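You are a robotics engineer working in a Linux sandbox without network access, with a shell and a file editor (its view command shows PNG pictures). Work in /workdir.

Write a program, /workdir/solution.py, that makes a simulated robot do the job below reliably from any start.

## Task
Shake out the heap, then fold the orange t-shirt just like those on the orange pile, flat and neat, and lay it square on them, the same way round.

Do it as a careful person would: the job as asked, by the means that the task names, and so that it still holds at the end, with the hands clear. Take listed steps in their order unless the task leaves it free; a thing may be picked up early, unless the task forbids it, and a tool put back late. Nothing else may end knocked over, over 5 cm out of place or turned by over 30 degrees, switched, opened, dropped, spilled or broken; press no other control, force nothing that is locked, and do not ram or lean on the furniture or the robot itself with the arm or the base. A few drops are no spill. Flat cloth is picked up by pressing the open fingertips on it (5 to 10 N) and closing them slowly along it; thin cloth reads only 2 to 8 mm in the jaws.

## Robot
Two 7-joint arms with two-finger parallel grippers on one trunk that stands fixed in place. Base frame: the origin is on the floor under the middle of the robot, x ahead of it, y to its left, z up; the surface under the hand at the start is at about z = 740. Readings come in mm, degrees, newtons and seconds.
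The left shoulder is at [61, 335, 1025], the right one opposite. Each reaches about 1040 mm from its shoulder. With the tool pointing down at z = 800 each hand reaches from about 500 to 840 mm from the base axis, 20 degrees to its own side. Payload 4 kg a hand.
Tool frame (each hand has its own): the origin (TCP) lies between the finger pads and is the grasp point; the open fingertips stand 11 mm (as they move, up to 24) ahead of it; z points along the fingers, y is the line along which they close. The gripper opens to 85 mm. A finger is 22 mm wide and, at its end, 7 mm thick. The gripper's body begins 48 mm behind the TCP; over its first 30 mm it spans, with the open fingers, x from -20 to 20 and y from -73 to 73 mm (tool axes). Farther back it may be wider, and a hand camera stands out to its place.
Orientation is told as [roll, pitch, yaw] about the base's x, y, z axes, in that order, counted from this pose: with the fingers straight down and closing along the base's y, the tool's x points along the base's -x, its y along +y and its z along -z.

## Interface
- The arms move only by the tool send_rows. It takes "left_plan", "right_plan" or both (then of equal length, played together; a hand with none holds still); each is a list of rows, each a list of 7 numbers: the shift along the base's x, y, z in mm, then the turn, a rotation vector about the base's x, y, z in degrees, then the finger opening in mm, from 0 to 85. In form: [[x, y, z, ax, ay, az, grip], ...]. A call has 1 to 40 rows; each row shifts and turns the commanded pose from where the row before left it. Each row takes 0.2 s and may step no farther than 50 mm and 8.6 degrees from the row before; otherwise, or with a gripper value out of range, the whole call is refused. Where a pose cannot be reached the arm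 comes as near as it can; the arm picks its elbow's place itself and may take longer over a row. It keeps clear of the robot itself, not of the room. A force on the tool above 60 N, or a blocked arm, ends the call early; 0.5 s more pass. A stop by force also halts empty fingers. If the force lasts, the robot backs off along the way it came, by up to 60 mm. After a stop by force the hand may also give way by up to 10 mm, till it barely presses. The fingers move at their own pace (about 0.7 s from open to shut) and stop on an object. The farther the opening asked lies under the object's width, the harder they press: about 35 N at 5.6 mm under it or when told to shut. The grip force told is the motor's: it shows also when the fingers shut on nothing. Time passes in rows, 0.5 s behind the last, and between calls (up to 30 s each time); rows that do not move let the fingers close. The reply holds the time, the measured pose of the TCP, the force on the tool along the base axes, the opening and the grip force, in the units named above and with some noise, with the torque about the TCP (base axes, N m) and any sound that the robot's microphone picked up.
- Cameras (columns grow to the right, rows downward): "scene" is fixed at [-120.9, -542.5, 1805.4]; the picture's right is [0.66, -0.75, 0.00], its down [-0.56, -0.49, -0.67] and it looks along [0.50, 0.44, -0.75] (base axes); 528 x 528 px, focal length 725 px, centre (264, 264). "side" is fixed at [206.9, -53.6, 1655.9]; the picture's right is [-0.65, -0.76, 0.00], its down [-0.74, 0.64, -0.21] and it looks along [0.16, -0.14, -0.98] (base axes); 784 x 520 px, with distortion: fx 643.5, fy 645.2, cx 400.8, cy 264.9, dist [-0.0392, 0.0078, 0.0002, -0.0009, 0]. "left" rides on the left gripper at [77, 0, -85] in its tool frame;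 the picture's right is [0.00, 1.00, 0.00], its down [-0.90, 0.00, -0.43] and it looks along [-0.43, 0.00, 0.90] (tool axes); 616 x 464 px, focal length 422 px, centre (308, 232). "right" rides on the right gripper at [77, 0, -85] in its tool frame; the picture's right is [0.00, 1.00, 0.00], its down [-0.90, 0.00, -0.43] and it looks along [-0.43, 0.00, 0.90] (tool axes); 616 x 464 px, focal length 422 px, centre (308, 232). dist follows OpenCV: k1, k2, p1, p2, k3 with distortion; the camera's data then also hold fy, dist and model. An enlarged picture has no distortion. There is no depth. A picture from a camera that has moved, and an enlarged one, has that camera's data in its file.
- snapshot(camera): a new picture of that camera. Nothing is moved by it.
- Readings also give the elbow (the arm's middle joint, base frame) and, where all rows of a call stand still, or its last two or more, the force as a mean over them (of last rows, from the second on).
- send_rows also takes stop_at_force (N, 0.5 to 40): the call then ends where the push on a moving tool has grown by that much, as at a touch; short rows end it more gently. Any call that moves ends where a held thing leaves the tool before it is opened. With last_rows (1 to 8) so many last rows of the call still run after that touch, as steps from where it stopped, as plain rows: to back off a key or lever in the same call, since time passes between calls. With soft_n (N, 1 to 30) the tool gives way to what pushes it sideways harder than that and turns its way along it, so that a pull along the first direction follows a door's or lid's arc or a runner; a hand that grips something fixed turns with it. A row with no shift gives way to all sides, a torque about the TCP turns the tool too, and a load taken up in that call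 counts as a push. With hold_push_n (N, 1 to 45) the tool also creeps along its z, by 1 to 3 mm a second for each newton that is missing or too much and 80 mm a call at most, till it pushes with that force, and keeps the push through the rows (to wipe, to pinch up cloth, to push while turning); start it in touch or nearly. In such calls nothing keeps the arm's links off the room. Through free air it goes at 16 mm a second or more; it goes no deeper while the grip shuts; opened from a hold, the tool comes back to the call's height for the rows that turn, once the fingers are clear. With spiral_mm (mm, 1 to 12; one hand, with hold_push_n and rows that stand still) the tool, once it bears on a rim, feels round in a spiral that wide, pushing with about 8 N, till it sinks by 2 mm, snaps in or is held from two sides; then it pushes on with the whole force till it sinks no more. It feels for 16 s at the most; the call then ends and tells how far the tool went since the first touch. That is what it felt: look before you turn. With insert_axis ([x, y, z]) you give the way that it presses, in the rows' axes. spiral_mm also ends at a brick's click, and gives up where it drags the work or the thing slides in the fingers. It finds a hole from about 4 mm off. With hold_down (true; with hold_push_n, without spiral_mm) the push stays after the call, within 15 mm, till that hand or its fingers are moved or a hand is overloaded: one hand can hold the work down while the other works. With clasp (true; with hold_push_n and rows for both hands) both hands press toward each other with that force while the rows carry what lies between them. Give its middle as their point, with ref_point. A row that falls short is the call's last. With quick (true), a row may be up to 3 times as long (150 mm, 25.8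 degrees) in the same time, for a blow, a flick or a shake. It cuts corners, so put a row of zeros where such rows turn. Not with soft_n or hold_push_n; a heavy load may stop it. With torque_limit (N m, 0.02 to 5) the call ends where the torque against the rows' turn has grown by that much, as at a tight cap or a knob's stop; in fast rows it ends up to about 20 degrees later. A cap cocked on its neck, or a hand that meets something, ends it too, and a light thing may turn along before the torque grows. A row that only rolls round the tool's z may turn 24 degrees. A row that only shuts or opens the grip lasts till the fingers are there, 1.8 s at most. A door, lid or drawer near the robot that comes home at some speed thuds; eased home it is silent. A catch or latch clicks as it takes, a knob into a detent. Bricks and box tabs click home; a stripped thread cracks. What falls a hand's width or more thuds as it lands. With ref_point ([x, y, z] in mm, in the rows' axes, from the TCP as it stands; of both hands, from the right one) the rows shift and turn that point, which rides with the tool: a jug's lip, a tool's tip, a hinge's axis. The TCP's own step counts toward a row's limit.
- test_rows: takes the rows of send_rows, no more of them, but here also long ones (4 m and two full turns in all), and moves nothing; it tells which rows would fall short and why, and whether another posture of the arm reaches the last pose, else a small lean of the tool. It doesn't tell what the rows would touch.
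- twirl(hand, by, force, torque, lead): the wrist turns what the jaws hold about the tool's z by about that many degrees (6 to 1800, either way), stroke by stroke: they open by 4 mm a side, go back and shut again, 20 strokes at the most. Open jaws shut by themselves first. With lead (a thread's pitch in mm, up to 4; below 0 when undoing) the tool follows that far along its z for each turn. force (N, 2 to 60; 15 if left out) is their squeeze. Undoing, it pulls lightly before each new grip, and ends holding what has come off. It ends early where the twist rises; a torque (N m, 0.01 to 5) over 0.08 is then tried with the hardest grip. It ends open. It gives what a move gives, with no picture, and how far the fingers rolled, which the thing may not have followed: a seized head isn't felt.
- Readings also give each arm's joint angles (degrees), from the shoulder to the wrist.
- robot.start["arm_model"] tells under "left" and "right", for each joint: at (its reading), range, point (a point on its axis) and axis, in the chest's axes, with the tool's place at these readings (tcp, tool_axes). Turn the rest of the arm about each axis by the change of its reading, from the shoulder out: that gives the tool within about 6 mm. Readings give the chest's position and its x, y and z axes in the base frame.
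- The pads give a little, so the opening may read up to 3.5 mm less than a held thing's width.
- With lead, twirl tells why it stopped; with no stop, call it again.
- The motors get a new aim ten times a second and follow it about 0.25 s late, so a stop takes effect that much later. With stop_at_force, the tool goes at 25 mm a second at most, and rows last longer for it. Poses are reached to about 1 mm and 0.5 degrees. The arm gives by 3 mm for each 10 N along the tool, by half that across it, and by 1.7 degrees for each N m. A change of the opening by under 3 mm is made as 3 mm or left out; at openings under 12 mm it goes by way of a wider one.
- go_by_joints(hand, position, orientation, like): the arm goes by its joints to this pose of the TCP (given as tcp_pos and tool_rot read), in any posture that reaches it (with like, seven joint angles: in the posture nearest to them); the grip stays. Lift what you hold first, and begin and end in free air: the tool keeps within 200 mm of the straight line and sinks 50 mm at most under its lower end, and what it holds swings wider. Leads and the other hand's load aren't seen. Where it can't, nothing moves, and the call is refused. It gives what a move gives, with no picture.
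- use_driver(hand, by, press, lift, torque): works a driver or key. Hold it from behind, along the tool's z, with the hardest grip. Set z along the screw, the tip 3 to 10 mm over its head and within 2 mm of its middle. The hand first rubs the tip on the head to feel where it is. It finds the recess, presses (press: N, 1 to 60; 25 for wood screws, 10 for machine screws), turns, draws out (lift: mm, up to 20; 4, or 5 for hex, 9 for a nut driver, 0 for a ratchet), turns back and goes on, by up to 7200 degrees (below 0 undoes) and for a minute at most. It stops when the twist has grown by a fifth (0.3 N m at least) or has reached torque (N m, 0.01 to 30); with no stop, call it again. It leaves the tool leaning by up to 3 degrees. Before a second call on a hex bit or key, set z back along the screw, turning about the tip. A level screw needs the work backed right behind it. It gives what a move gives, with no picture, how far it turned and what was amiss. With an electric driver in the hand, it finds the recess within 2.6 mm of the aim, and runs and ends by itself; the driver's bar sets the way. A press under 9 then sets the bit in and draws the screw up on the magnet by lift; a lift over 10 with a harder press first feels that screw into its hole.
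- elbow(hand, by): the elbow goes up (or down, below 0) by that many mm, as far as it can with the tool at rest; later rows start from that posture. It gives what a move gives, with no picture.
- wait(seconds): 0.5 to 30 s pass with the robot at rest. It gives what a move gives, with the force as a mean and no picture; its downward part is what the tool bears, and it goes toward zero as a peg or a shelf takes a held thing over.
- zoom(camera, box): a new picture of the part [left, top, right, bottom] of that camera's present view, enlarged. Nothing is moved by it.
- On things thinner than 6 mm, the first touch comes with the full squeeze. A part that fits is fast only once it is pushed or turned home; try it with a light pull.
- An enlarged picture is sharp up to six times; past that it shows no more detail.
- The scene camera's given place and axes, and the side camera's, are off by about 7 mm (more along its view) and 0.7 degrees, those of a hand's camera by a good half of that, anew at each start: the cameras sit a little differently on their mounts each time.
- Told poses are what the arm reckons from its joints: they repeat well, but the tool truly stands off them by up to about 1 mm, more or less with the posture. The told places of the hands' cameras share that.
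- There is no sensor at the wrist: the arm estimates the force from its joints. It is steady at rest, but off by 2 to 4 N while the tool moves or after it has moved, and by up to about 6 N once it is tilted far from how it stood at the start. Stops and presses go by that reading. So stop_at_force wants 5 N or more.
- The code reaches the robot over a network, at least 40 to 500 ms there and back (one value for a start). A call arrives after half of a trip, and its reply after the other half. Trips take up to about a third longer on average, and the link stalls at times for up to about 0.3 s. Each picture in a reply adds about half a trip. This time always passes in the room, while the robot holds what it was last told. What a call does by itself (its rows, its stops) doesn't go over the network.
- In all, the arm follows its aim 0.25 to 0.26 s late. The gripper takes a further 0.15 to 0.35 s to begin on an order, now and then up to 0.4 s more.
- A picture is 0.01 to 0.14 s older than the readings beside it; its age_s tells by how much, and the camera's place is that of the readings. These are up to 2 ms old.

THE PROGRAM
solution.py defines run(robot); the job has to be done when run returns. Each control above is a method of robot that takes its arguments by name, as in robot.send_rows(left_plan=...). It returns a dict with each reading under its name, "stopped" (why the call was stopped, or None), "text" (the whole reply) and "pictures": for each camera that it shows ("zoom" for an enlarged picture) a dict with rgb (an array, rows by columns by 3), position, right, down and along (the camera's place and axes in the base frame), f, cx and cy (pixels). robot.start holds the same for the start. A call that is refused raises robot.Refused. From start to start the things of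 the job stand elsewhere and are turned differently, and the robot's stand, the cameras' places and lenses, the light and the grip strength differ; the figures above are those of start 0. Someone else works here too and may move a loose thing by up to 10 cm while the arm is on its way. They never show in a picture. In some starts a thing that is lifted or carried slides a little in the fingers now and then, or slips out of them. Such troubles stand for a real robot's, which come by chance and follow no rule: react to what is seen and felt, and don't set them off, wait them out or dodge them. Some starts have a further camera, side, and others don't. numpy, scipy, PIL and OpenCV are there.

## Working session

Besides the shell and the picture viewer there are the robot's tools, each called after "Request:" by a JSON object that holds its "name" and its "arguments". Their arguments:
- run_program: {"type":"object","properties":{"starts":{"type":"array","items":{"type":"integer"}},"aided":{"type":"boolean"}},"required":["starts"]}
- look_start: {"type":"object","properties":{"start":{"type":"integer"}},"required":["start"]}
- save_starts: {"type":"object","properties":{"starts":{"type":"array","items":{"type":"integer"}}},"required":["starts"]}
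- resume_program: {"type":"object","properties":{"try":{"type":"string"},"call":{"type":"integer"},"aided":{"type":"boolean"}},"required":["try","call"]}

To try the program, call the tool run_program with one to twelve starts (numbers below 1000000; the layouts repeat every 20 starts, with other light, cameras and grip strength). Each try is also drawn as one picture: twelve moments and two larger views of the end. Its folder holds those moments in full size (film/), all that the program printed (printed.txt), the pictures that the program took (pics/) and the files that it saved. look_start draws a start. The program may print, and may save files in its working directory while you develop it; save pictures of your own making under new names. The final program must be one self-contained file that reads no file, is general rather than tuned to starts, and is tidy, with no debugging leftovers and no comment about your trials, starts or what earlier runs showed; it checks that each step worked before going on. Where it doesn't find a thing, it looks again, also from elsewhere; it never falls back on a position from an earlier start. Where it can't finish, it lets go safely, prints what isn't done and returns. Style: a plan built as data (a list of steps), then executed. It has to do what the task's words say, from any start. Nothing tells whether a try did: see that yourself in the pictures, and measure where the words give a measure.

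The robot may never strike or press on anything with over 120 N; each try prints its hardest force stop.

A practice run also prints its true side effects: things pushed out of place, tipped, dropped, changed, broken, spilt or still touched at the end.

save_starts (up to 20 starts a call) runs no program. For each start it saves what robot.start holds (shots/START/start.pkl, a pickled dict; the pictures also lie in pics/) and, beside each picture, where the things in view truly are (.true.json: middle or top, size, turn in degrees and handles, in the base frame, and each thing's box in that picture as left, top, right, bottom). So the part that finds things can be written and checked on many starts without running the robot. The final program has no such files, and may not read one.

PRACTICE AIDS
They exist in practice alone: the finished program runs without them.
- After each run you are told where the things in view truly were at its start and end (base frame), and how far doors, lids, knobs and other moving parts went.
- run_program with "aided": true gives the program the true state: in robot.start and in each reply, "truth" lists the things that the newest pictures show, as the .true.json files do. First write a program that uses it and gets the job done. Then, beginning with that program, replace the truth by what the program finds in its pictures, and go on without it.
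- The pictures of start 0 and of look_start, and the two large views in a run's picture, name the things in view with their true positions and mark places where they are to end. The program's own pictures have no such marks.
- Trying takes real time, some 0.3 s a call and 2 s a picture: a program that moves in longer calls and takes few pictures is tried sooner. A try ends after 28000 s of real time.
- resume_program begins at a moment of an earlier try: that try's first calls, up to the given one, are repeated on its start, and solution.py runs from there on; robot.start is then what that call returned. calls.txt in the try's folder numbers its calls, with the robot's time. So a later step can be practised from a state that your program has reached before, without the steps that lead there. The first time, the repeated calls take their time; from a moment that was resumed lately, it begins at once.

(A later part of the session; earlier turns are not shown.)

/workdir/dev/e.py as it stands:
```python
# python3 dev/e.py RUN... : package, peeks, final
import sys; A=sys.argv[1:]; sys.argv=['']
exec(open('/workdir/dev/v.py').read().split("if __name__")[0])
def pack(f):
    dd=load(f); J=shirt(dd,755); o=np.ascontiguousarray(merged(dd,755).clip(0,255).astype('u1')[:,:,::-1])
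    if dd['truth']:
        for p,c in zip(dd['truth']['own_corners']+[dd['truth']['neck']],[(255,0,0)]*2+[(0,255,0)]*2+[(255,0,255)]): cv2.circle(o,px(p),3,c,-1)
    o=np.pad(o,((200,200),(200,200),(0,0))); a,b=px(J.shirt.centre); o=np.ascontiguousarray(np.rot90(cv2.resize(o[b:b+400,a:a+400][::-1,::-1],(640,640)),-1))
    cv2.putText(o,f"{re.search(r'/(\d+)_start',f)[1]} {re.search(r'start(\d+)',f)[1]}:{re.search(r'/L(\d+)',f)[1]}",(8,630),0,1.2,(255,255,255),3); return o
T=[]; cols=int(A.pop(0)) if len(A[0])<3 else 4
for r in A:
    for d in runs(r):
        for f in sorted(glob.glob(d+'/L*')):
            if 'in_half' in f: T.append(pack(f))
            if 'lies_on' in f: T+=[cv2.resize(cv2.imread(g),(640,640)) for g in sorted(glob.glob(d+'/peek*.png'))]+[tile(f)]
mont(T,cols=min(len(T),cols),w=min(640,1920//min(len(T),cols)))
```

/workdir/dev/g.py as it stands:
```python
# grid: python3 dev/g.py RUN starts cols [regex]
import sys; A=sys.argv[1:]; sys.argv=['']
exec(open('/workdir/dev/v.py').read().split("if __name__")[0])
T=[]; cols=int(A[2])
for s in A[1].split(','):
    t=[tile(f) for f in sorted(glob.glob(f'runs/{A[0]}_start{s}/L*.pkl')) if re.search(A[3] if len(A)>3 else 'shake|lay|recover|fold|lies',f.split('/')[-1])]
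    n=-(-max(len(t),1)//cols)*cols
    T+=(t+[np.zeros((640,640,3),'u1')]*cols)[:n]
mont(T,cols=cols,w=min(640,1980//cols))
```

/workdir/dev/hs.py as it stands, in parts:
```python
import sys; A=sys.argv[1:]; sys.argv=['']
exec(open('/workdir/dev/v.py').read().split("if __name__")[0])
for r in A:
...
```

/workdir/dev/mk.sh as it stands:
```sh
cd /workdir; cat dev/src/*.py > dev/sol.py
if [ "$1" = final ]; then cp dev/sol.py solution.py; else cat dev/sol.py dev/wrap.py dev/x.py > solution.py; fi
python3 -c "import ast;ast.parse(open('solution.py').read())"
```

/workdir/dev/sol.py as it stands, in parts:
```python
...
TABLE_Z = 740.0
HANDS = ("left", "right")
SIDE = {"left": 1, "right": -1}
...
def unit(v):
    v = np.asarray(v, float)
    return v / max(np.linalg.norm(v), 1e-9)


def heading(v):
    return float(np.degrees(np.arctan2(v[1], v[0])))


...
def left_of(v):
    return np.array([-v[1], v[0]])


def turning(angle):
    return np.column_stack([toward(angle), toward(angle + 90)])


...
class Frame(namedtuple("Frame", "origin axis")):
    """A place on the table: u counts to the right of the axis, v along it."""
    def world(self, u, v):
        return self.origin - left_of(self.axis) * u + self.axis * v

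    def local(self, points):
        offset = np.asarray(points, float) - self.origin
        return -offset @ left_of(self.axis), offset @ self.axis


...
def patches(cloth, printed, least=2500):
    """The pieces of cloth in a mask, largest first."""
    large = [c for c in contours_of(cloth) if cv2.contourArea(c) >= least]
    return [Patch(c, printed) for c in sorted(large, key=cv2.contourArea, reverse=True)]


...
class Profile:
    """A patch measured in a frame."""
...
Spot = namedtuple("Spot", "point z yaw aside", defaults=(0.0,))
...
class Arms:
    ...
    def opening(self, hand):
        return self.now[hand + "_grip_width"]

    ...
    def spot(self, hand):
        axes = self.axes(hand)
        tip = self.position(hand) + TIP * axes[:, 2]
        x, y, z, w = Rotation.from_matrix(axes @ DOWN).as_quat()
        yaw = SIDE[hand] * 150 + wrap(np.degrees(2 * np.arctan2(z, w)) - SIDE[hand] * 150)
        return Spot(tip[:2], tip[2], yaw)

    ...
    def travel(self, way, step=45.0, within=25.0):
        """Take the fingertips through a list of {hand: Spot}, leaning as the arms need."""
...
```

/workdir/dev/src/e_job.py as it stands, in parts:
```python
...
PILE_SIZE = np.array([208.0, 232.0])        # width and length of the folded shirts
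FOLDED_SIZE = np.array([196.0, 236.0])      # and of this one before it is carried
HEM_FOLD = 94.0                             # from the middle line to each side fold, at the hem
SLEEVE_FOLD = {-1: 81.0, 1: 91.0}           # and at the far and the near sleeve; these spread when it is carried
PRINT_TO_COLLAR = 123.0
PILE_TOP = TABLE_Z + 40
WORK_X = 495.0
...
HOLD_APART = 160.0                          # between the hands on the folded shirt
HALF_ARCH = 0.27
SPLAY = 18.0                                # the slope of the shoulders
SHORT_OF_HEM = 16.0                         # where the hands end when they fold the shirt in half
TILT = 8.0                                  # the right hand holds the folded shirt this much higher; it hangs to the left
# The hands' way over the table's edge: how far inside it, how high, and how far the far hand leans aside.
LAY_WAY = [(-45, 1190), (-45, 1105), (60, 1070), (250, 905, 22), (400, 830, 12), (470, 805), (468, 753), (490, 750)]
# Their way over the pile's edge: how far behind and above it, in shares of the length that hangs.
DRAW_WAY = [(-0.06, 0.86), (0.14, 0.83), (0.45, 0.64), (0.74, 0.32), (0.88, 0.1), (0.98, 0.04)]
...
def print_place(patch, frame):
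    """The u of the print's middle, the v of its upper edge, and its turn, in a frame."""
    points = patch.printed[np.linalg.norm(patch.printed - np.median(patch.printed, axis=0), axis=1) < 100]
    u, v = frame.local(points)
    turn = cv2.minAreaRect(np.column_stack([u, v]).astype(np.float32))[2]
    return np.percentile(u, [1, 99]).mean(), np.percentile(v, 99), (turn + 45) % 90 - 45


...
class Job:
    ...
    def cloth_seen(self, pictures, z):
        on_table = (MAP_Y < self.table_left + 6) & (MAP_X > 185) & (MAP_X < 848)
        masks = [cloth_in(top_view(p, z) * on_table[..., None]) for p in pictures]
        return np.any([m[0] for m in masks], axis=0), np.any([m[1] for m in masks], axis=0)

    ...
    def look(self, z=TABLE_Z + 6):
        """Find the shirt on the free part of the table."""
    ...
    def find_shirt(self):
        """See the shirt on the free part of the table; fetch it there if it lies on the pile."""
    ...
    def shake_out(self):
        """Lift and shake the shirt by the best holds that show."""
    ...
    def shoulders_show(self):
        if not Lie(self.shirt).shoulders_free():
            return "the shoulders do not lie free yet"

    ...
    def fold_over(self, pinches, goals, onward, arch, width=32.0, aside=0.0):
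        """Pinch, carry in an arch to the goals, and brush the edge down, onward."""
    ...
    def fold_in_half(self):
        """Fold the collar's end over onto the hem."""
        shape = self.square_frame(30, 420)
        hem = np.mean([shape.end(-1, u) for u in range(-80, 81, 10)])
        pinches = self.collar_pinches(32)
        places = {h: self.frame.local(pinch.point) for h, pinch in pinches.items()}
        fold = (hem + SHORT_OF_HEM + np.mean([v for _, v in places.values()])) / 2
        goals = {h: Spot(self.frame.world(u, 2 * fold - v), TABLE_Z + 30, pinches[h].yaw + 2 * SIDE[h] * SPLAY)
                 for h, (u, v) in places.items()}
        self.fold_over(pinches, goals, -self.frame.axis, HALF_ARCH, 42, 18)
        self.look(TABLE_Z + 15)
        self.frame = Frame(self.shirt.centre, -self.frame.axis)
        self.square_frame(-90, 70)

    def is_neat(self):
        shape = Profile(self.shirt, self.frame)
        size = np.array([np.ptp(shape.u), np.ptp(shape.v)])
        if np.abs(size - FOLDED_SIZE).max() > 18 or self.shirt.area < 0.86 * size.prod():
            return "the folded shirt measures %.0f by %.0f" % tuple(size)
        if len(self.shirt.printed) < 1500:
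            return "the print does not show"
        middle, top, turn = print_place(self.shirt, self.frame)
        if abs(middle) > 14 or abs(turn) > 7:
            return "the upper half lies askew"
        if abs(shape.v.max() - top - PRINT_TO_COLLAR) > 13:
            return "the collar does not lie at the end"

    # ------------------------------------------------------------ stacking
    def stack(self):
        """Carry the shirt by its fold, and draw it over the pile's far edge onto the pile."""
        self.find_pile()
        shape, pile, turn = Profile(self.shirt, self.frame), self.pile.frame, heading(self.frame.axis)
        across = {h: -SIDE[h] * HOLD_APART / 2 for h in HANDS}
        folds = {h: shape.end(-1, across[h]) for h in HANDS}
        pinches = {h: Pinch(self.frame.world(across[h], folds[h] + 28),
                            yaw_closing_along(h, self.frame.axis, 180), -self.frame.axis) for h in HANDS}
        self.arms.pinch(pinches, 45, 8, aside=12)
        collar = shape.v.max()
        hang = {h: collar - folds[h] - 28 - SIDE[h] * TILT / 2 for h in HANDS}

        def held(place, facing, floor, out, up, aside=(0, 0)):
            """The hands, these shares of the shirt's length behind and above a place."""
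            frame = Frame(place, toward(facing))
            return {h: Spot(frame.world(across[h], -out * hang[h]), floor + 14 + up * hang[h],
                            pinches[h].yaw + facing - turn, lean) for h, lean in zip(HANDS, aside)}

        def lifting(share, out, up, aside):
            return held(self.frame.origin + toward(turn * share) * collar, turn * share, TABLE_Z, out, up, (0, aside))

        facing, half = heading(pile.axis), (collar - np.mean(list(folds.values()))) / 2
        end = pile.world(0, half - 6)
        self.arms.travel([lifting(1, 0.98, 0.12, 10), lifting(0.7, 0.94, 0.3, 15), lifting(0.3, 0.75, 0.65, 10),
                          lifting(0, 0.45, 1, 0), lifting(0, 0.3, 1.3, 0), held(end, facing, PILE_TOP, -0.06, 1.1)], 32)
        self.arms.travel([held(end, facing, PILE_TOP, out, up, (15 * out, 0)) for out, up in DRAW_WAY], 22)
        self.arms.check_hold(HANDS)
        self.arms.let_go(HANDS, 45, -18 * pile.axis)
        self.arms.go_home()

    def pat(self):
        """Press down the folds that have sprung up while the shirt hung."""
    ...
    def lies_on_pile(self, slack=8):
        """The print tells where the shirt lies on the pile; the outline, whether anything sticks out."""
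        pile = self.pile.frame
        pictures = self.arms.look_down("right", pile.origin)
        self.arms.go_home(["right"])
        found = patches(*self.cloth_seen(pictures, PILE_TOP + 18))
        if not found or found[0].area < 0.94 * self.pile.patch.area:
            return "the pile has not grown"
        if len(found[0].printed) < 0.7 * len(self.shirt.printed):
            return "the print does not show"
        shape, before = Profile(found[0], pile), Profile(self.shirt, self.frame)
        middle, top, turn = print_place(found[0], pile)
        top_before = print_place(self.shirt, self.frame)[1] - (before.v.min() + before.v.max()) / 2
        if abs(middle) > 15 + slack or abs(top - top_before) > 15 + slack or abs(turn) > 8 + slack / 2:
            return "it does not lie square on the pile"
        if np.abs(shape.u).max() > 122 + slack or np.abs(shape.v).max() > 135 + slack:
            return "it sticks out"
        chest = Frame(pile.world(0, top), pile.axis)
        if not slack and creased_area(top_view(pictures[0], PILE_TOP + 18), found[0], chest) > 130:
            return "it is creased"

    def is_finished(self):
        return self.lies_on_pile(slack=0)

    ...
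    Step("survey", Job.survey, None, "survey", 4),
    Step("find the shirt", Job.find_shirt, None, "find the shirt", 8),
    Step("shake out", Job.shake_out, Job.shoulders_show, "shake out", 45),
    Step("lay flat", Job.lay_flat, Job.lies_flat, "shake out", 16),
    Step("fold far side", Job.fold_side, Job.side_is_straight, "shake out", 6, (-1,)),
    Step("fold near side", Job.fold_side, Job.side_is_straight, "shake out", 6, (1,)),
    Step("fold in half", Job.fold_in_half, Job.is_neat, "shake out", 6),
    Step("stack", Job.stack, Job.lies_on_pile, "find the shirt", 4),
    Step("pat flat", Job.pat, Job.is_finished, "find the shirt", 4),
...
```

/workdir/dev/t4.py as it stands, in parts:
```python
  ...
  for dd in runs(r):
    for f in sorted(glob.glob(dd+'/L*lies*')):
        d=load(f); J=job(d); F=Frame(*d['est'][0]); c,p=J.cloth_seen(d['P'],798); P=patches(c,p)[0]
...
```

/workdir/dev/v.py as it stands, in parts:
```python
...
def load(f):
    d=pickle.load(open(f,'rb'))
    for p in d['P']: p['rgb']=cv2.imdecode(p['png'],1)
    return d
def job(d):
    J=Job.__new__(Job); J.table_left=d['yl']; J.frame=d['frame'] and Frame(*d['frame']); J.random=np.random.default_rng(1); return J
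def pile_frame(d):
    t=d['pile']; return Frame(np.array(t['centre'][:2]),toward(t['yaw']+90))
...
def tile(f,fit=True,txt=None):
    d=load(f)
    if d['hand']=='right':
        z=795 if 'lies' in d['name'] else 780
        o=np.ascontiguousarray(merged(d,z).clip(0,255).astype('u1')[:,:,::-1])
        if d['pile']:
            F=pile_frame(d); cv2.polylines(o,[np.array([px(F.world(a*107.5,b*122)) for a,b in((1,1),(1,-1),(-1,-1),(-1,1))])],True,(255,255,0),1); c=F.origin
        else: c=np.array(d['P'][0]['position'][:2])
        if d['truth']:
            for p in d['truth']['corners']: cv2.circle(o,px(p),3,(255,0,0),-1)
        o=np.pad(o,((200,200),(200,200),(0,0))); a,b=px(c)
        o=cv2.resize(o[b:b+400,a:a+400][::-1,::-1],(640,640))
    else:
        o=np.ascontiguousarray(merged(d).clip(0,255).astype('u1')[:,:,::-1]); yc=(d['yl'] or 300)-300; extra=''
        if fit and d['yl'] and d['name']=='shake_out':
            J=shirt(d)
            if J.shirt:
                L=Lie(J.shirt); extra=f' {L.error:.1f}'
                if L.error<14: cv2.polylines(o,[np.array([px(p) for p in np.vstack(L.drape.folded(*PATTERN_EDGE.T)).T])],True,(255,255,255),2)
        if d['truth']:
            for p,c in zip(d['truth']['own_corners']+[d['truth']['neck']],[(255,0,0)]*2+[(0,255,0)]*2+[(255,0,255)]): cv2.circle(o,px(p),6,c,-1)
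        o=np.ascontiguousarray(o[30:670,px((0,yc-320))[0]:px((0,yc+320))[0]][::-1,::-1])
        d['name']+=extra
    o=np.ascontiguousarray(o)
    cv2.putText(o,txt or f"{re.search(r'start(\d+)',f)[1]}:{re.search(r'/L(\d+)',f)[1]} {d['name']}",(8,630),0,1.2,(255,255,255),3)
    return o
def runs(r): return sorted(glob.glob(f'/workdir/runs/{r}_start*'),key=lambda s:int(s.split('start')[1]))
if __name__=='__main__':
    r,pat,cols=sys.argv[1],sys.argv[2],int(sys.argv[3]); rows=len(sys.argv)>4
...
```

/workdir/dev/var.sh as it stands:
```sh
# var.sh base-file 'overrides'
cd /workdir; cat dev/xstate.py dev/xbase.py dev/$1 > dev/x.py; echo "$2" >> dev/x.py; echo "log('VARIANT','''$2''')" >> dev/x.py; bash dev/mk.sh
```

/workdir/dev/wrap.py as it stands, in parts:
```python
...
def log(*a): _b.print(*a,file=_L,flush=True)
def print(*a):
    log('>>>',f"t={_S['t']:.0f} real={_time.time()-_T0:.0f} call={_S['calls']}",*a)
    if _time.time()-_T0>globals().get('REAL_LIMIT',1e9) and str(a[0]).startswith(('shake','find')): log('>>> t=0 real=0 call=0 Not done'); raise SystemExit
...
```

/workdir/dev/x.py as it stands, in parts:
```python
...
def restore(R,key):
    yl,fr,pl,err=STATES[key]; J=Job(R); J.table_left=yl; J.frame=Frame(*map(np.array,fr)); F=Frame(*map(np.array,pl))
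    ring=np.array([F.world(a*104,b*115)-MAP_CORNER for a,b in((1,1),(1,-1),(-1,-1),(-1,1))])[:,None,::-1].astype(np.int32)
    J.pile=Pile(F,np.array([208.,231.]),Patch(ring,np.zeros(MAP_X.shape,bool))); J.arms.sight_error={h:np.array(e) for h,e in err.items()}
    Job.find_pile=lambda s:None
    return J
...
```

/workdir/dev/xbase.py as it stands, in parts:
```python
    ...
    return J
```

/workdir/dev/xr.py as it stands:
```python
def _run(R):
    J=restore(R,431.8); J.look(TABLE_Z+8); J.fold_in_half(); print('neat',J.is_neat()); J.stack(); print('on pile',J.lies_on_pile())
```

View /workdir/dev/o.jpg

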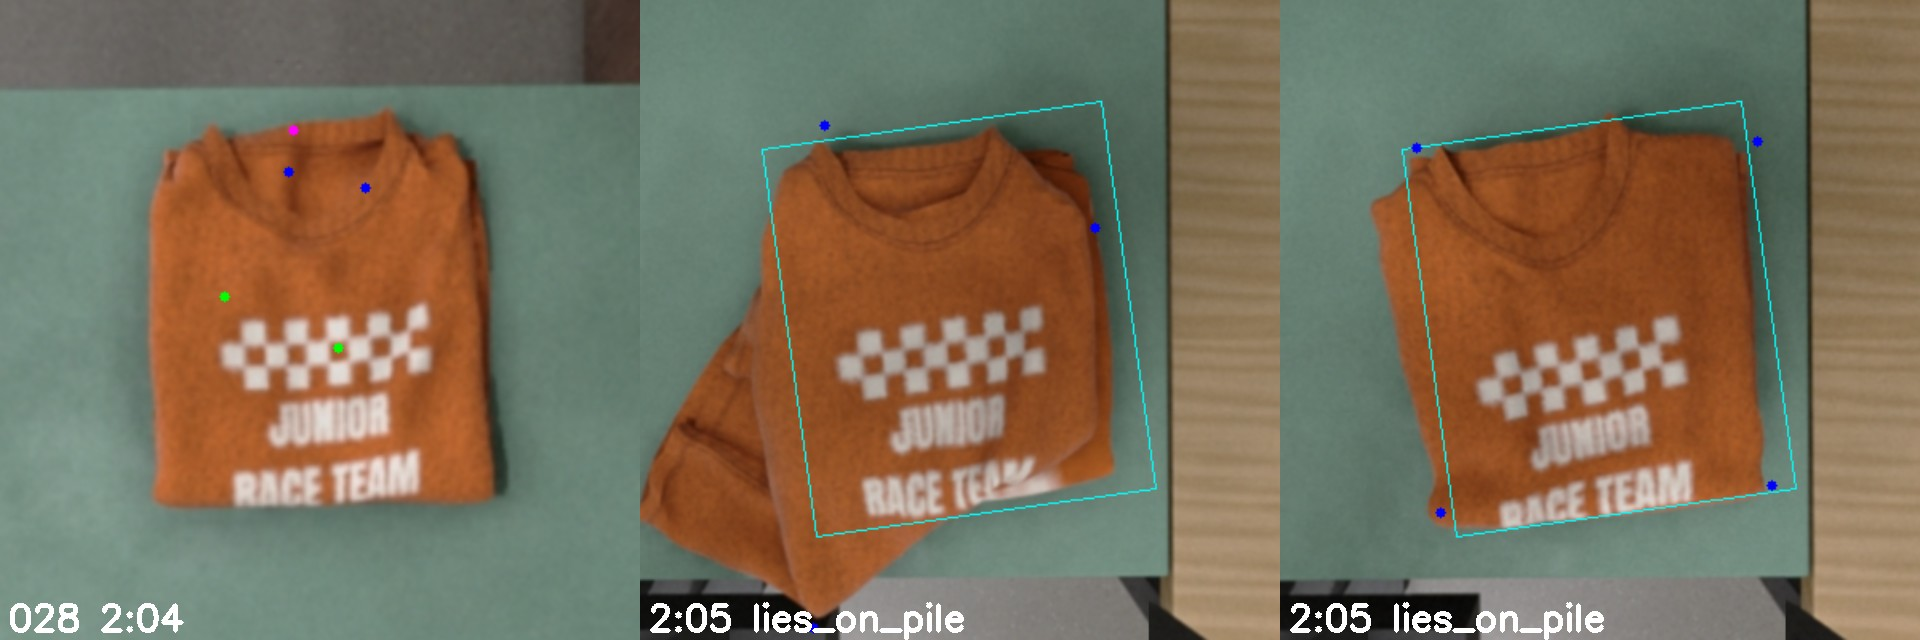

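```bash
cd /workdir; python3 - <<'E'
s=open('dev/src/e_job.py').read()
old=s[s.index("        places = {h: self.frame.local(pinch.point)"):s.index("        self.fold_over(pinches, goals, -self.frame.axis")]
new='''        held_at = np.mean([self.frame.local(pinch.point)[1] for pinch in pinches.values()])
        crease = Frame(self.frame.world(0, (hem + SHORT_OF_HEM + held_at) / 2), turning(-SKEW) @ self.frame.axis)
        goals = {}
        for hand, pinch in pinches.items():
            u, v = crease.local(pinch.point)
            goals[hand] = Spot(crease.world(u, -v), TABLE_Z + 30, pinch.yaw + 2 * (SIDE[hand] * SPLAY - SKEW))
'''
s=s.replace(old,new)
s=s.replace("TILT = 8.0 ","SKEW = 3.2\nTILT = 0.0 ").replace("HALF_ARCH = 0.27","HALF_ARCH = 0.23").replace("SHORT_OF_HEM = 16.0","SHORT_OF_HEM = 8.0 ")
open('dev/src/e_job.py','w').write(s)
E
cat > dev/ps.py <<'E'
# pile-side summary
import sys; A=sys.argv[1:]; sys.argv=['']
exec(open('/workdir/dev/v.py').read().split("if __name__")[0])
for r in A:
  for dd in runs(r):
    for f in sorted(glob.glob(dd+'/L*lies*')):
        d=load(f); t=d['truth']; T=pile_frame(d); J=job(d); P=patches(*J.cloth_seen(d['P'],796))[0]; S=Profile(P,T); m,top,turn=print_place(P,T)
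        hem=T.local(np.array(t['own_corners'])[:2,:2]); neck=T.local(t['neck'][:2]); u,v=T.local(np.array(t['corners'])[:,:2]); o=np.argsort(np.arctan2(v,u))
        print(f"{dd.split('/')[-1].replace('_start',':')}:{f.split('/L')[1][:2]} u[{S.u.min():.0f},{S.u.max():.0f}] v[{S.v.min():.0f},{S.v.max():.0f}] print {m:.0f} {top:.0f} {turn:.1f} neck {np.round(neck)} hem {np.round(hem[0])} {np.round(hem[1])} corners u{np.round(u[o])} v{np.round(v[o])} top {t['top_z']:.0f}")
E
bash dev/var.sh xr.py 'SKEW=3.2'
```

```text
(no output)
```

Request:
{"name": "resume_program", "arguments": {"try": "032_start32", "call": 166, "aided": true}}

```text
start 32: the program ran to its end; ended at 531 s after 34 calls; force stops 0; side effects: none; picture: runs/046_start32/film.png
truly, at the start (base frame, mm): orange t-shirt middle [418.0, -38.0, 775.0], its own corners (two of the hem, then the upper outer ends) [[499.0, -42.0, 742.0], [423.0, -61.0, 741.0], [401.0, 60.0, 741.0], [479.0, -111.0, 743.0]], the middle of its top edge [327.0, 15.0, 741.0], 17% lying open; folded orange t-shirt middle [383.0, -469.0, 771.0], turned -85.0 degrees; folded orange t-shirt middle [395.0, -461.0, 750.0], turned -88.0 degrees
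truly, at the end (base frame, mm): orange t-shirt middle [384.0, -468.0, 793.0], its own corners (two of the hem, then the upper outer ends) [[503.0, -420.0, 797.0], [521.0, -486.0, 788.0], [431.0, -424.0, 795.0], [402.0, -496.0, 794.0]], the middle of its top edge [496.0, -464.0, 796.0], 28% lying open; folded orange t-shirt middle [383.0, -469.0, 771.0], turned -85.0 degrees; folded orange t-shirt middle [395.0, -461.0, 750.0], turned -88.0 degrees; yellow plug middle [439.0, -849.0, 745.0], turned -90.0 degrees
truly, parts that move: door lever turns from 0 (shut) to 40 (open) degrees: -0 at the start, -0 to -0 on the way, -0 at the end
t 531.3
```

```bash
cd /workdir; bash dev/var.sh xr.py 'SKEW=3.2; HALF_ARCH=0.27; SHORT_OF_HEM=16'
```

```text
(no output)
```

Request:
{"name": "resume_program", "arguments": {"try": "032_start32", "call": 166, "aided": true}}

```text
start 32: the program ran to its end; ended at 534 s after 34 calls; force stops 0; side effects: none; picture: runs/047_start32/film.png
truly, at the start (base frame, mm): orange t-shirt middle [418.0, -38.0, 775.0], its own corners (two of the hem, then the upper outer ends) [[499.0, -42.0, 742.0], [423.0, -61.0, 741.0], [401.0, 60.0, 741.0], [479.0, -111.0, 743.0]], the middle of its top edge [327.0, 15.0, 741.0], 17% lying open; folded orange t-shirt middle [383.0, -469.0, 771.0], turned -85.0 degrees; folded orange t-shirt middle [395.0, -461.0, 750.0], turned -88.0 degrees
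truly, at the end (base frame, mm): orange t-shirt middle [381.0, -467.0, 794.0], its own corners (two of the hem, then the upper outer ends) [[482.0, -421.0, 787.0], [483.0, -489.0, 787.0], [460.0, -459.0, 797.0], [410.0, -480.0, 793.0]], the middle of its top edge [500.0, -458.0, 787.0], 28% lying open; folded orange t-shirt middle [383.0, -469.0, 771.0], turned -85.0 degrees; folded orange t-shirt middle [395.0, -461.0, 750.0], turned -88.0 degrees; yellow plug middle [439.0, -849.0, 745.0], turned -90.0 degrees
truly, parts that move: door lever turns from 0 (shut) to 40 (open) degrees: -0 at the start, -0 to -0 on the way, -0 at the end
t 533.5
```

```bash
cd /workdir; python3 dev/hs.py 046 047; python3 dev/ps.py 046 047; grep -h '>>>' runs/04[67]*/log.txt; python3 dev/e.py 4 046 047
```

```text
046:32 rot   3.0 slide [  7. -37.] size 211x231 fill 0.93 skew -1.4 print  16 -1.1 fold-print 99 neck -2->[ 16. 106.] hem [-30.   9.] [107. 108.] top 783 SKEW=3.2
047:32 rot   0.8 slide [ 0. -8.] size 208x240 fill 0.92 skew -1.2 print  14 -1.8 fold-print 111 neck -2->[ 14. 123.] hem [-28.  12.] [98. 95.] top 784 SKEW=3.2; HALF_ARCH=0.27; SHORT_OF_HEM=16
046:32:03 u[-103,112] v[-108,135] print 14 -12 0.6 neck [  5. 113.] hem [-38.  29.] [124. 136.] corners u[ -88.   95.   86. -109.] v[-109. -106.  135.  126.] top 823
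047:32:03 u[-113,115] v[-114,124] print 9 -6 1.1 neck [ -1. 118.] hem [-39.  29.] [103.  98.] corners u[-101.   89.  118. -109.] v[-109. -112.  100.  116.] top 824
>>> t=485 real=82 call=20 neat the upper half lies askew
>>> t=531 real=191 call=34 on pile None
>>> t=486 real=74 call=20 neat None
>>> t=534 real=182 call=34 on pile None
```

View /workdir/dev/o.jpg

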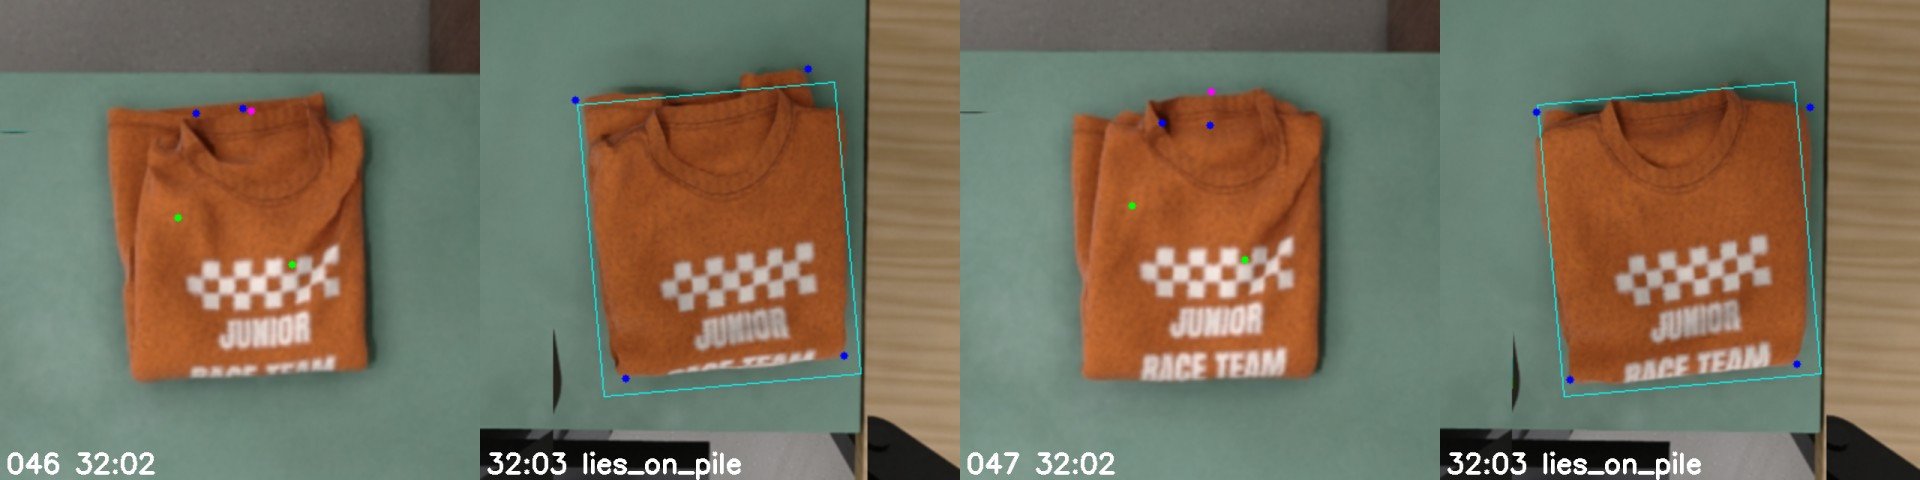

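```bash
cd /workdir; python3 - <<'E'
s=open('dev/src/e_job.py').read()
def rep(a,b):
    global s
    assert a in s,a
    s=s.replace(a,b)
rep('FOLDED_SIZE = np.array([196.0, 236.0])','FOLDED_SIZE = np.array([203.0, 236.0])')
rep('PRINT_TO_COLLAR = 123.0\n','PRINT_TO_COLLAR = 123.0                     # from the upper edge of the print\nPRINT_TO_FOLD = 117.0\n')
rep('HALF_ARCH = 0.23\n','')
rep('HALF_ARCH, 42, 18','0.27, 42, 18')
i=s.index('SHORT_OF_HEM = 8.0'); j=s.index("# The hands' way over the table's edge")
s=s[:i]+'''SHORT_OF_HEM = 13.0                         # where the hands end when they fold the shirt in half
SKEW = 3.0                                  # of that fold; the halves swing back by as much when they hang
'''+s[j:]
rep('''        collar = shape.v.max()
        hang = {h: collar - folds[h] - 28 - SIDE[h] * TILT / 2 for h in HANDS}
''','''        collar = max(shape.v.max(), print_place(self.shirt, self.frame)[1] + PRINT_TO_COLLAR)
        hang = {h: collar - folds[h] - 28 for h in HANDS}
''')
rep('''        if abs(middle) > 14 or abs(turn) > 7:
            return "the upper half lies askew"
        if abs(shape.v.max() - top - PRINT_TO_COLLAR) > 13:
            return "the collar does not lie at the end"
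''','''        if abs(middle - 7) > 16 or abs(turn + SKEW) > 6:
            return "the upper half lies askew"
        if abs(top - shape.v.min() - PRINT_TO_FOLD) > 11:
            return "the fold is not in the middle"
''')
i=s.index("        shape, before = Profile(found[0], pile)"); j=s.index("        chest = Frame(pile.world(0, top), pile.axis)")
s=s[:i]+'''        shape = Profile(found[0], pile)
        middle, top, turn = print_place(found[0], pile)
        if max(abs(middle), abs(top - (PRINT_TO_FOLD - PRINT_TO_COLLAR) / 2), 2 * abs(turn)) > 15 + slack:
            return "it does not lie square on the pile"
        if max(np.abs(shape.u).max() - 121, np.abs(shape.v).max() - 135, np.ptp(shape.u) - 234,
               shape.v.max() - top - PRINT_TO_COLLAR - 17) > slack:
            return "it sticks out"
'''+s[j:]
rep('"shake out", 45)','"shake out", 70)'); rep('"shake out", 16)','"shake out", 24)')
s=s.replace('"shake out", 6','"shake out", 8').replace('"find the shirt", 4)','"find the shirt", 6)').replace('None, "find the shirt", 8)','None, "find the shirt", 10)')
open('dev/src/e_job.py','w').write(s)
E
cat > dev/xf.py <<'E'
def _run(R):
    J=restore(R,431.8); J.look(TABLE_Z+8); J.fold_in_half(); print('neat',J.is_neat()); J.stack(); print('on pile',J.lies_on_pile()); J.pat(); print('fin',J.is_finished())
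    J.find_shirt(); print('found'); J.shake_out(); print(J.shoulders_show())
E
bash dev/var.sh xf.py 'pass'
```

```text
(no output)
```

Request:
{"name": "resume_program", "arguments": {"try": "032_start32", "call": 166, "aided": true}}

```text
start 32: the program ran to its end; ended at 742 s after 110 calls; force stops 0; side effects: none; picture: runs/048_start32/film.png
truly, at the start (base frame, mm): orange t-shirt middle [418.0, -38.0, 775.0], its own corners (two of the hem, then the upper outer ends) [[499.0, -42.0, 742.0], [423.0, -61.0, 741.0], [401.0, 60.0, 741.0], [479.0, -111.0, 743.0]], the middle of its top edge [327.0, 15.0, 741.0], 17% lying open; folded orange t-shirt middle [383.0, -469.0, 771.0], turned -85.0 degrees; folded orange t-shirt middle [395.0, -461.0, 750.0], turned -88.0 degrees
truly, at the end (base frame, mm): orange t-shirt middle [655.0, -56.0, 751.0], its own corners (two of the hem, then the upper outer ends) [[690.0, 194.0, 742.0], [604.0, 193.0, 742.0], [471.0, -166.0, 747.0], [630.0, -148.0, 741.0]], the middle of its top edge [684.0, -212.0, 742.0], 48% lying open; folded orange t-shirt middle [383.0, -469.0, 771.0], turned -85.0 degrees; folded orange t-shirt middle [395.0, -461.0, 750.0], turned -88.0 degrees; yellow plug middle [439.0, -849.0, 745.0], turned -90.0 degrees
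truly, parts that move: door lever turns from 0 (shut) to 40 (open) degrees: -0 at the start, -0 to -0 on the way, -0 at the end
t 741.6
```

```bash
cd /workdir; python3 dev/hs.py 048; python3 dev/ps.py 048; grep -h '>>>\|Error' runs/048*/log.txt; grep 'fetch' runs/048*/log.txt | grep pinch | sed 's/ j\[[^]]*\]//g; s/ r=[0-9]*//' | cut -c1-200; python3 dev/g.py 048 32 5 'half|lies|fetch|find_sh|shake'
```

```text
048:32 rot   0.9 slide [ 1. -5.] size 205x234 fill 0.92 skew  0.2 print  13 -1.9 fold-print 113 neck -2->[ 15. 115.] hem [-26.  14.] [94. 92.] top 786 pass
048:32:03 u[-121,111] v[-117,128] print 4 -3 3.7 neck [-19. 117.] hem [-31.  32.] [95. 97.] corners u[ -99.   88.  113. -108.] v[-111. -106.  109.  106.] top 821
048:32:04 u[-121,113] v[-118,129] print 2 -4 3.4 neck [-17. 119.] hem [-32.  31.] [ 95. 100.] corners u[-102.   88.  113. -109.] v[-117. -108.  109.  106.] top 815
>>> t=486 real=102 call=20 neat None
>>> t=531 real=214 call=34 on pile None
>>> t=584 real=292 call=53 fin None
>>> t=671 real=434 call=85 found
>>> t=742 real=613 call=110 the shoulders do not lie free yet
#71  travel<close_on<pinch<fetch<find_shirt t=619.9  | r [ 432 -465  828] [   0    0 -110] F[1.7, -0.2, 0.2] w44.0 
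#72  sink<close_on<pinch<fetch<find_shirt t=621.9  | r [ 434 -466  812] [   0    0 -110] F[0.7, -0.2, 3.7] w44.4 
#73  close_on<pinch<fetch<find_shirt t=631.6  | r [ 433 -465  812] [   0    0 -110] F[-1.0, 0.9, 7.1] w5.2 
```

View /workdir/dev/o.jpg

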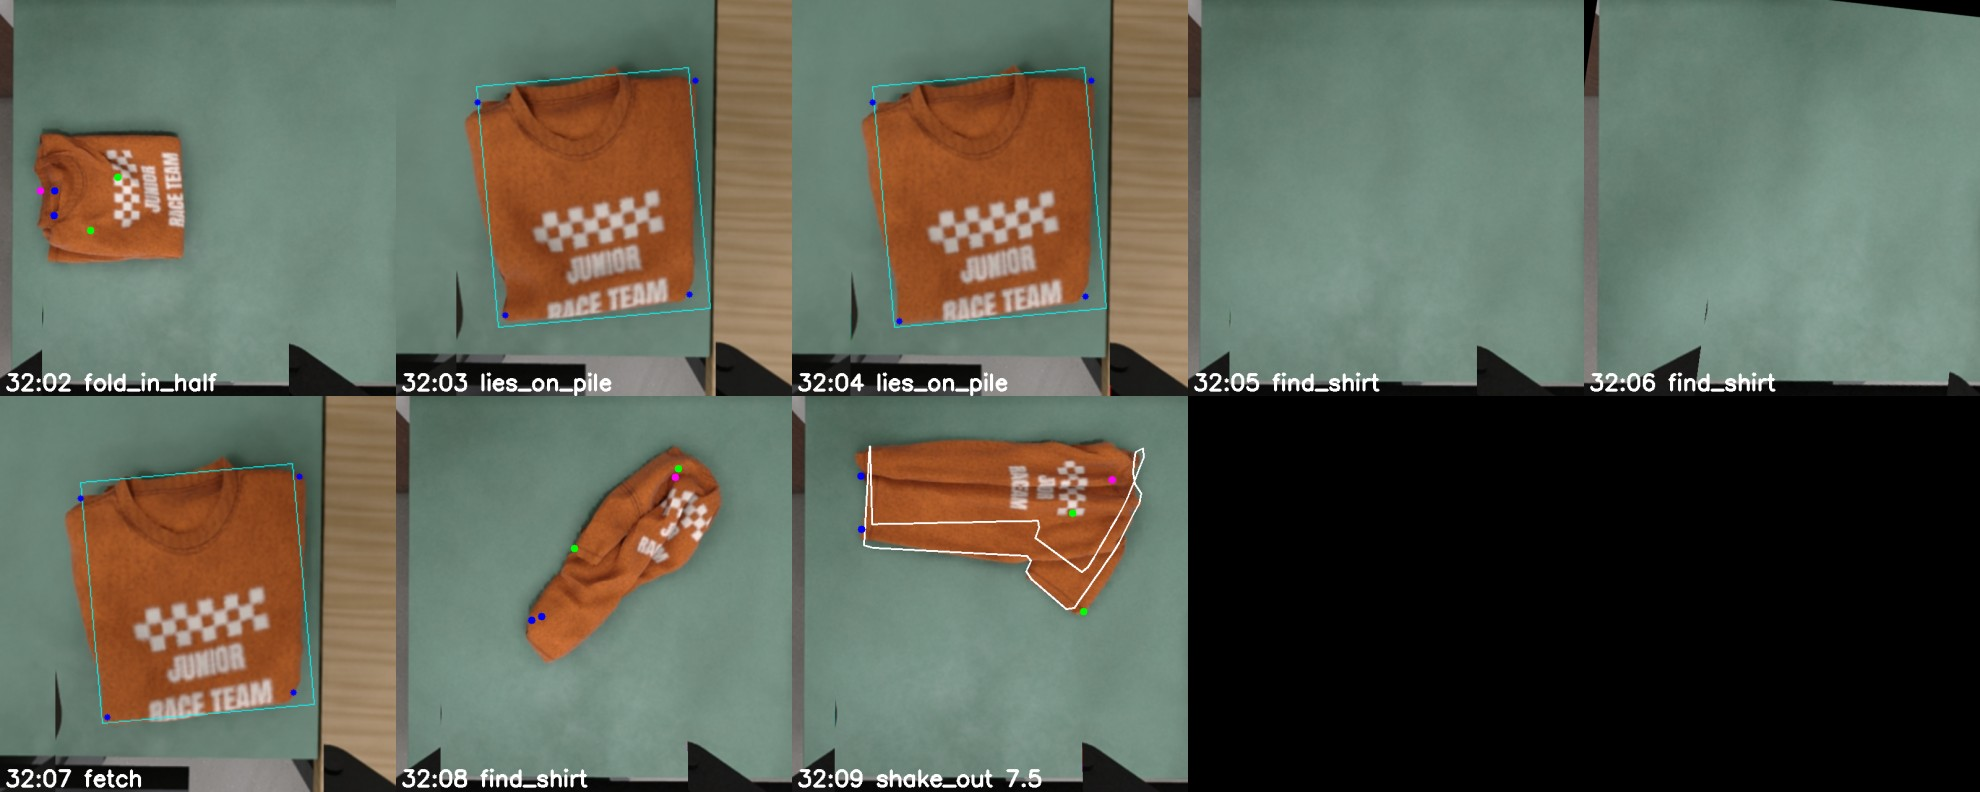

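```bash
cd /workdir; cp dev/src/e_job.py dev/e_job_turnlift.py; python3 - <<'E'
s=open('dev/src/e_job.py').read()
i=s.index("        def lifting(share, out, up, aside):"); j=s.index("        self.arms.travel([held(end, facing, PILE_TOP, out, up")
s=s[:i]+'''        facing, half = heading(pile.axis), (collar - np.mean(list(folds.values()))) / 2
        end = pile.world(0, half - 6)
        self.arms.travel([held(self.frame.world(0, collar - drawn), turn, TABLE_Z, out, up, (0, 10))
                          for drawn, out, up in LIFT_WAY], 32)
        self.arms.travel([held(self.middle - [0, 50], facing, PILE_TOP, 0, 1.15),
                          held(end, facing, PILE_TOP, -0.06, 1.1)], 32)
'''+s[j:]
s=s.replace("# Their way over the pile's edge","LIFT_WAY = [(10, 0.98, 0.12), (60, 0.8, 0.5), (200, 0.35, 0.95), (290, 0, 1.25)]\n# Their way over the pile's edge")
open('dev/src/e_job.py','w').write(s)
E
cat > dev/xq.py <<'E'
def probe(A,tag):
    A.robot.snapshot(camera='scene'); t=_S['truth']; l,r=A.spot('left'),A.spot('right')
    ax=left_of(unit(r.point-l.point)); F=Frame((l.point+r.point)/2,ax)
    P=np.array(t['own_corners']+[t['neck'],t['centre']]); u,v=F.local(P[:,:2]); z=P[:,2]-(l.z+r.z)/2
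    L=np.hypot(v,z)
    log('PROBE',tag,f"hem u{np.round(u[:2])} L{np.round(L[:2])} cuff u{np.round(u[2:4])} L{np.round(L[2:4])} neck u{u[4]:.0f} L{L[4]:.0f} scissor {u[4]-u[:2].mean():.0f} w {A.opening('left')} {A.opening('right')}",*[np.round(A.now[h+k]).astype(int) for h in HANDS for k in('_tool_rot','_force')])
_tr=Arms.travel
def _travel(s,way,*a,**k):
    import sys
    if sys._getframe(1).f_code.co_name!='stack': return _tr(s,way,*a,**k)
    if not _S.get('probed'): probe(s,'pinched'); _S['probed']=1
    _tr(s,way,*a,**k); probe(s,'after  ')
Arms.travel=_travel
def _run(R):
    J=restore(R,431.8); J.look(TABLE_Z+8); J.fold_in_half(); print('neat',J.is_neat()); J.stack(); print('on pile',J.lies_on_pile())
E
cat > dev/rep.sh <<'E'
cd /workdir; for r in "$@"; do python3 dev/hs.py $r; grep -h 'PROBE\|Error\|>>>.*[a-z]$' runs/${r}_*/log.txt | grep -v None; python3 dev/ps.py $r; done
E
bash dev/var.sh xq.py 'pass'
```

```text
(no output)
```

Request:
{"name": "resume_program", "arguments": {"try": "032_start32", "call": 166, "aided": true}}

```text
start 32: the program ran to its end; ended at 536 s after 39 calls; force stops 0; side effects: none; picture: runs/049_start32/film.png
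truly, at the start (base frame, mm): orange t-shirt middle [418.0, -38.0, 775.0], its own corners (two of the hem, then the upper outer ends) [[499.0, -42.0, 742.0], [423.0, -61.0, 741.0], [401.0, 60.0, 741.0], [479.0, -111.0, 743.0]], the middle of its top edge [327.0, 15.0, 741.0], 17% lying open; folded orange t-shirt middle [383.0, -469.0, 771.0], turned -85.0 degrees; folded orange t-shirt middle [395.0, -461.0, 750.0], turned -88.0 degrees
truly, at the end (base frame, mm): orange t-shirt middle [382.0, -468.0, 794.0], its own corners (two of the hem, then the upper outer ends) [[483.0, -429.0, 789.0], [489.0, -503.0, 785.0], [454.0, -442.0, 796.0], [415.0, -474.0, 794.0]], the middle of its top edge [502.0, -458.0, 787.0], 28% lying open; folded orange t-shirt middle [383.0, -469.0, 771.0], turned -85.0 degrees; folded orange t-shirt middle [395.0, -461.0, 750.0], turned -88.0 degrees; yellow plug middle [439.0, -849.0, 745.0], turned -90.0 degrees
truly, parts that move: door lever turns from 0 (shut) to 40 (open) degrees: -0 at the start, -0 to -0 on the way, -0 at the end
t 536.0
```

```bash
cd /workdir; bash dev/var.sh xq.py 'SHORT_OF_HEM=11'
```

```text
(no output)
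```

Request:
{"name": "resume_program", "arguments": {"try": "032_start32", "call": 166, "aided": true}}

```text
start 32: the program ran to its end; ended at 453 s after 9 calls; force stops 0; side effects: club tee is still touched; picture: runs/050_start32/film.png
truly, at the start (base frame, mm): orange t-shirt middle [418.0, -38.0, 775.0], its own corners (two of the hem, then the upper outer ends) [[499.0, -42.0, 742.0], [423.0, -61.0, 741.0], [401.0, 60.0, 741.0], [479.0, -111.0, 743.0]], the middle of its top edge [327.0, 15.0, 741.0], 17% lying open; folded orange t-shirt middle [383.0, -469.0, 771.0], turned -85.0 degrees; folded orange t-shirt middle [395.0, -461.0, 750.0], turned -88.0 degrees
truly, at the end (base frame, mm): orange t-shirt middle [492.0, -34.0, 747.0], its own corners (two of the hem, then the upper outer ends) [[472.0, 214.0, 756.0], [514.0, 210.0, 747.0], [442.0, -157.0, 758.0], [537.0, -124.0, 755.0]], the middle of its top edge [499.0, -235.0, 748.0], 47% lying open; folded orange t-shirt middle [395.0, -461.0, 750.0], turned -88.0 degrees; folded orange t-shirt middle [383.0, -469.0, 771.0], turned -85.0 degrees
back(self.now["stopped"].split(";")[0])
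<run_path>.Setback: stopped in row 13 (left hand): the held thing left the tool

t 452.5
```

```bash
cd /workdir; bash dev/rep.sh 049 050
```

```text
049:32 rot   1.3 slide [  1. -11.] size 204x237 fill 0.92 skew -1.2 print  14 -0.3 fold-print 111 neck -2->[ 13. 117.] hem [-26.  14.] [98. 95.] top 783 pass
PROBE pinched hem u[-28.  12.] L[182. 180.] cuff u[-54.  36.] L[113.  74.] neck u8 L202 scissor 16 w 7.1 6.9 [   0    1 -178] [ 2  0 10] [   0    0 -178] [-2 -1  8]
PROBE after   hem u[-33.  45.] L[215. 220.] cuff u[-25.  22.] L[164. 119.] neck u4 L218 scissor -2 w 6.9 6.0 [   0   -1 -178] [ 2  2 -2] [ -16    9 -177] [0 0 0]
PROBE after   hem u[-31.  43.] L[210. 222.] cuff u[-27.   7.] L[166. 126.] neck u-14 L215 scissor -20 w 6.4 5.2 [-17  30  91] [ 2  0 -1] [-4  2 95] [ 0  3 -1]
PROBE after   hem u[-36.  38.] L[193. 195.] cuff u[-25.   6.] L[163. 122.] neck u-6 L210 scissor -7 w 6.4 5.2 [12 14 95] [3 2 2] [ 0  0 95] [1 1 1]
049:32:03 u[-115,118] v[-112,129] print 10 -3 0.7 neck [ -1. 120.] hem [-31.  43.] [103. 103.] corners u[ -98.   94.  119. -101.] v[-107. -107.  105.  117.] top 824
```

```bash
cd /workdir; grep '^#' runs/050_start32/log.txt | tail -3 | sed 's/ j\[[^]]*\]//g; s/ r=[0-9]*//' | cut -c1-330; grep -h -B2 -A2 'STOP' runs/037_start10[358]/log.txt | grep '^#' | sed 's/ j\[[^]]*\]//g; s/ r=[0-9]*//; s/stopped in//; s/; the.*|  *l/ | l/' | cut -c1-290
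```

```text
#7  travel<_travel<close_on<pinch<fold_over t=446.9  | l [ 412 -226  788] [  0   0 163] F[0.4, 2.1, -2.5] w42.4 | r [ 584 -230  790] [   0    0 -161] F[1.1, -1.8, 0.7] w41.6 
#8  sink<close_on<pinch<fold_over<fold_in_half t=449.1  | l [ 412 -226  768] [  0   0 163] F[1.8, 0.6, 1.2] w42.4 | r [ 584 -230  768] [   0    0 -161] F[1.8, -0.6, -0.4] w42.0 
#9  close_on<pinch<fold_over<fold_in_half t=452.5 STOP stopped in row 13 (left hand): the held thing left the tool; the commanded pose is now the | l [ 419 -208  769] [  0   0 163] F[2.3, 0.7, 0.4] w3.2 | r [ 579 -211  769] [   0    0 -161] F[0.3, -0.3, 2.9] w4.8 
#460  sink<close_on<pinch<fold_over<fold_in_half t=1207.5  | l [ 421 -318  770] [  5   5 163] F[0.6, -0.2, 4.1] w42.9 | r [ 594 -322  766] [   0    0 -162] F[-1.1, 0.0, 2.6] w42.6 
#461  close_on<pinch<fold_over<fold_in_half t=1210.6  | l [ 427 -302  769] [  5   5 163] F[0.1, -0.8, 6.5] w0.0 | r [ 589 -305  767] [   0    0 -162] F[0.6, -1.1, 7.6] w1.5 
#462  travel<pinch<fold_over<fold_in_half t=1212.2 STOP  row 1 (left hand): the held thing left the tool | l [ 426 -300  798] [  4   4 162] F[0.4, -0.1, 0.8] w0.0 
#463  travel<put_down<recover t=1218.1  | l [ 400  499 1022] [  0   0 110] F[0.3, -0.2, 1.7] w85.1 | r [ 494 -107 1172] [   1    1 -110] F[0.6, 0.9, -2.0] w1.5 
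#464  travel<trail<put_down<recover t=1221.2  | r [ 427 -112 1379] [  17   20 -107] F[0.2, 1.1, -2.6] w1.5 
#295  sink<close_on<pinch<lay_flat t=796.4  | l [426 -60 766] [  0   0 161] F[-0.5, -0.5, 2.2] w30.4 | r [ 627 -223  766] [  0   0 -59] F[-0.3, 3.0, -0.1] w30.4 
#296  close_on<pinch<lay_flat t=805.1  | l [426 -60 767] [  0   0 161] F[-0.2, -1.8, 7.2] w3.3 | r [ 628 -222  766] [  0   0 -59] F[-2.9, 2.1, 7.1] w1.5 
#297  travel<lay_flat t=807.1 STOP  row 7 (right hand): the held thing left the tool | l [450  65 982] [  0   0 133] F[0.0, -1.7, -0.5] w3.3 | r [ 557 -188  980] [  0   0 -87] F[-1.4, 1.3, -1.7] w0.0 
#298  travel<put_down<recover t=810.1  | l [ 494   -4 1171] [ -1   3 110] F[-1.2, -0.8, 0.1] w2.9 | r [ 400 -500 1022] [   0    0 -110] F[-0.9, 2.2, -1.2] w85.1 
#299  travel<trail<put_down<recover t=813.0  | l [ 427    2 1380] [-16  26 106] F[-0.1, -0.4, 0.0] w2.9 
#422  travel<lay_flat t=1156.4  | l [ 426  214 1278] [-9  3 90] F[1.6, -1.5, 0.2] w2.9 | r [ 424  -66 1276] [-9 -7 90] F[-1.2, 2.0, -0.4] w1.5 
#423  shake<lay_flat t=1162.0  | l [ 425  214 1278] [-9  3 90] F[0.1, -0.1, 0.3] w3.3 | r [ 424  -67 1276] [-9 -7 90] F[-2.7, 1.4, -1.2] w1.5 
#424  travel<lay_flat t=1168.1 STOP  row 29 (right hand): the held thing left the tool | l [357   6 906] [   0    0 -180] F[-0.4, -0.7, -0.6] w2.9 | r [637  -1 907] [ -18   -9 -178] F[-1.4, 3.5, -2.1] w0.0 
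#425  travel<put_down<recover t=1172.5  | l [ 493   -5 1172] [ -1   3 110] F[-1.3, -1.1, -0.2] w2.9 | r [ 399 -500 1023] [   0    0 -110] F[-0.9, 1.4, -1.4] w85.1 
#426  travel<trail<put_down<recover t=1175.9  | l [ 428    2 1380] [-15  26 106] F[-0.2, -1.2, 0.2] w2.9 
#192  sink<close_on<pinch<lay_flat t=467.3  | l [647 168 767] [ 0  0 59] F[1.5, -0.9, 2.8] w29.7 | r [446   6 766] [   0    0 -161] F[0.5, -0.1, 2.0] w30.4 
#193  close_on<pinch<lay_flat t=476.5  | l [647 167 768] [ 0  0 59] F[-0.1, 0.9, 6.8] w7.3 | r [448   6 766] [   0    0 -161] F[1.0, -0.4, 6.8] w3.6 
#194  travel<lay_flat t=478.2 STOP  row 5 (left hand): the held thing left the tool | l [608 167 910] [ 0  0 74] F[0.9, -0.1, 0.7] w0.0 | r [453 -46 909] [   0   -1 -146] F[-0.2, 1.6, 0.0] w3.3 
#195  travel<put_down<recover t=481.1  | l [ 399  500 1022] [  0   0 110] F[0.5, -1.6, -0.9] w85.1 | r [ 495   -5 1171] [   1    2 -110] F[-0.7, 2.0, 0.5] w3.3 
#196  travel<trail<put_down<recover t=484.2  | r [ 426  -13 1380] [  15   26 -107] F[0.3, 1.3, -1.5] w3.3 
```

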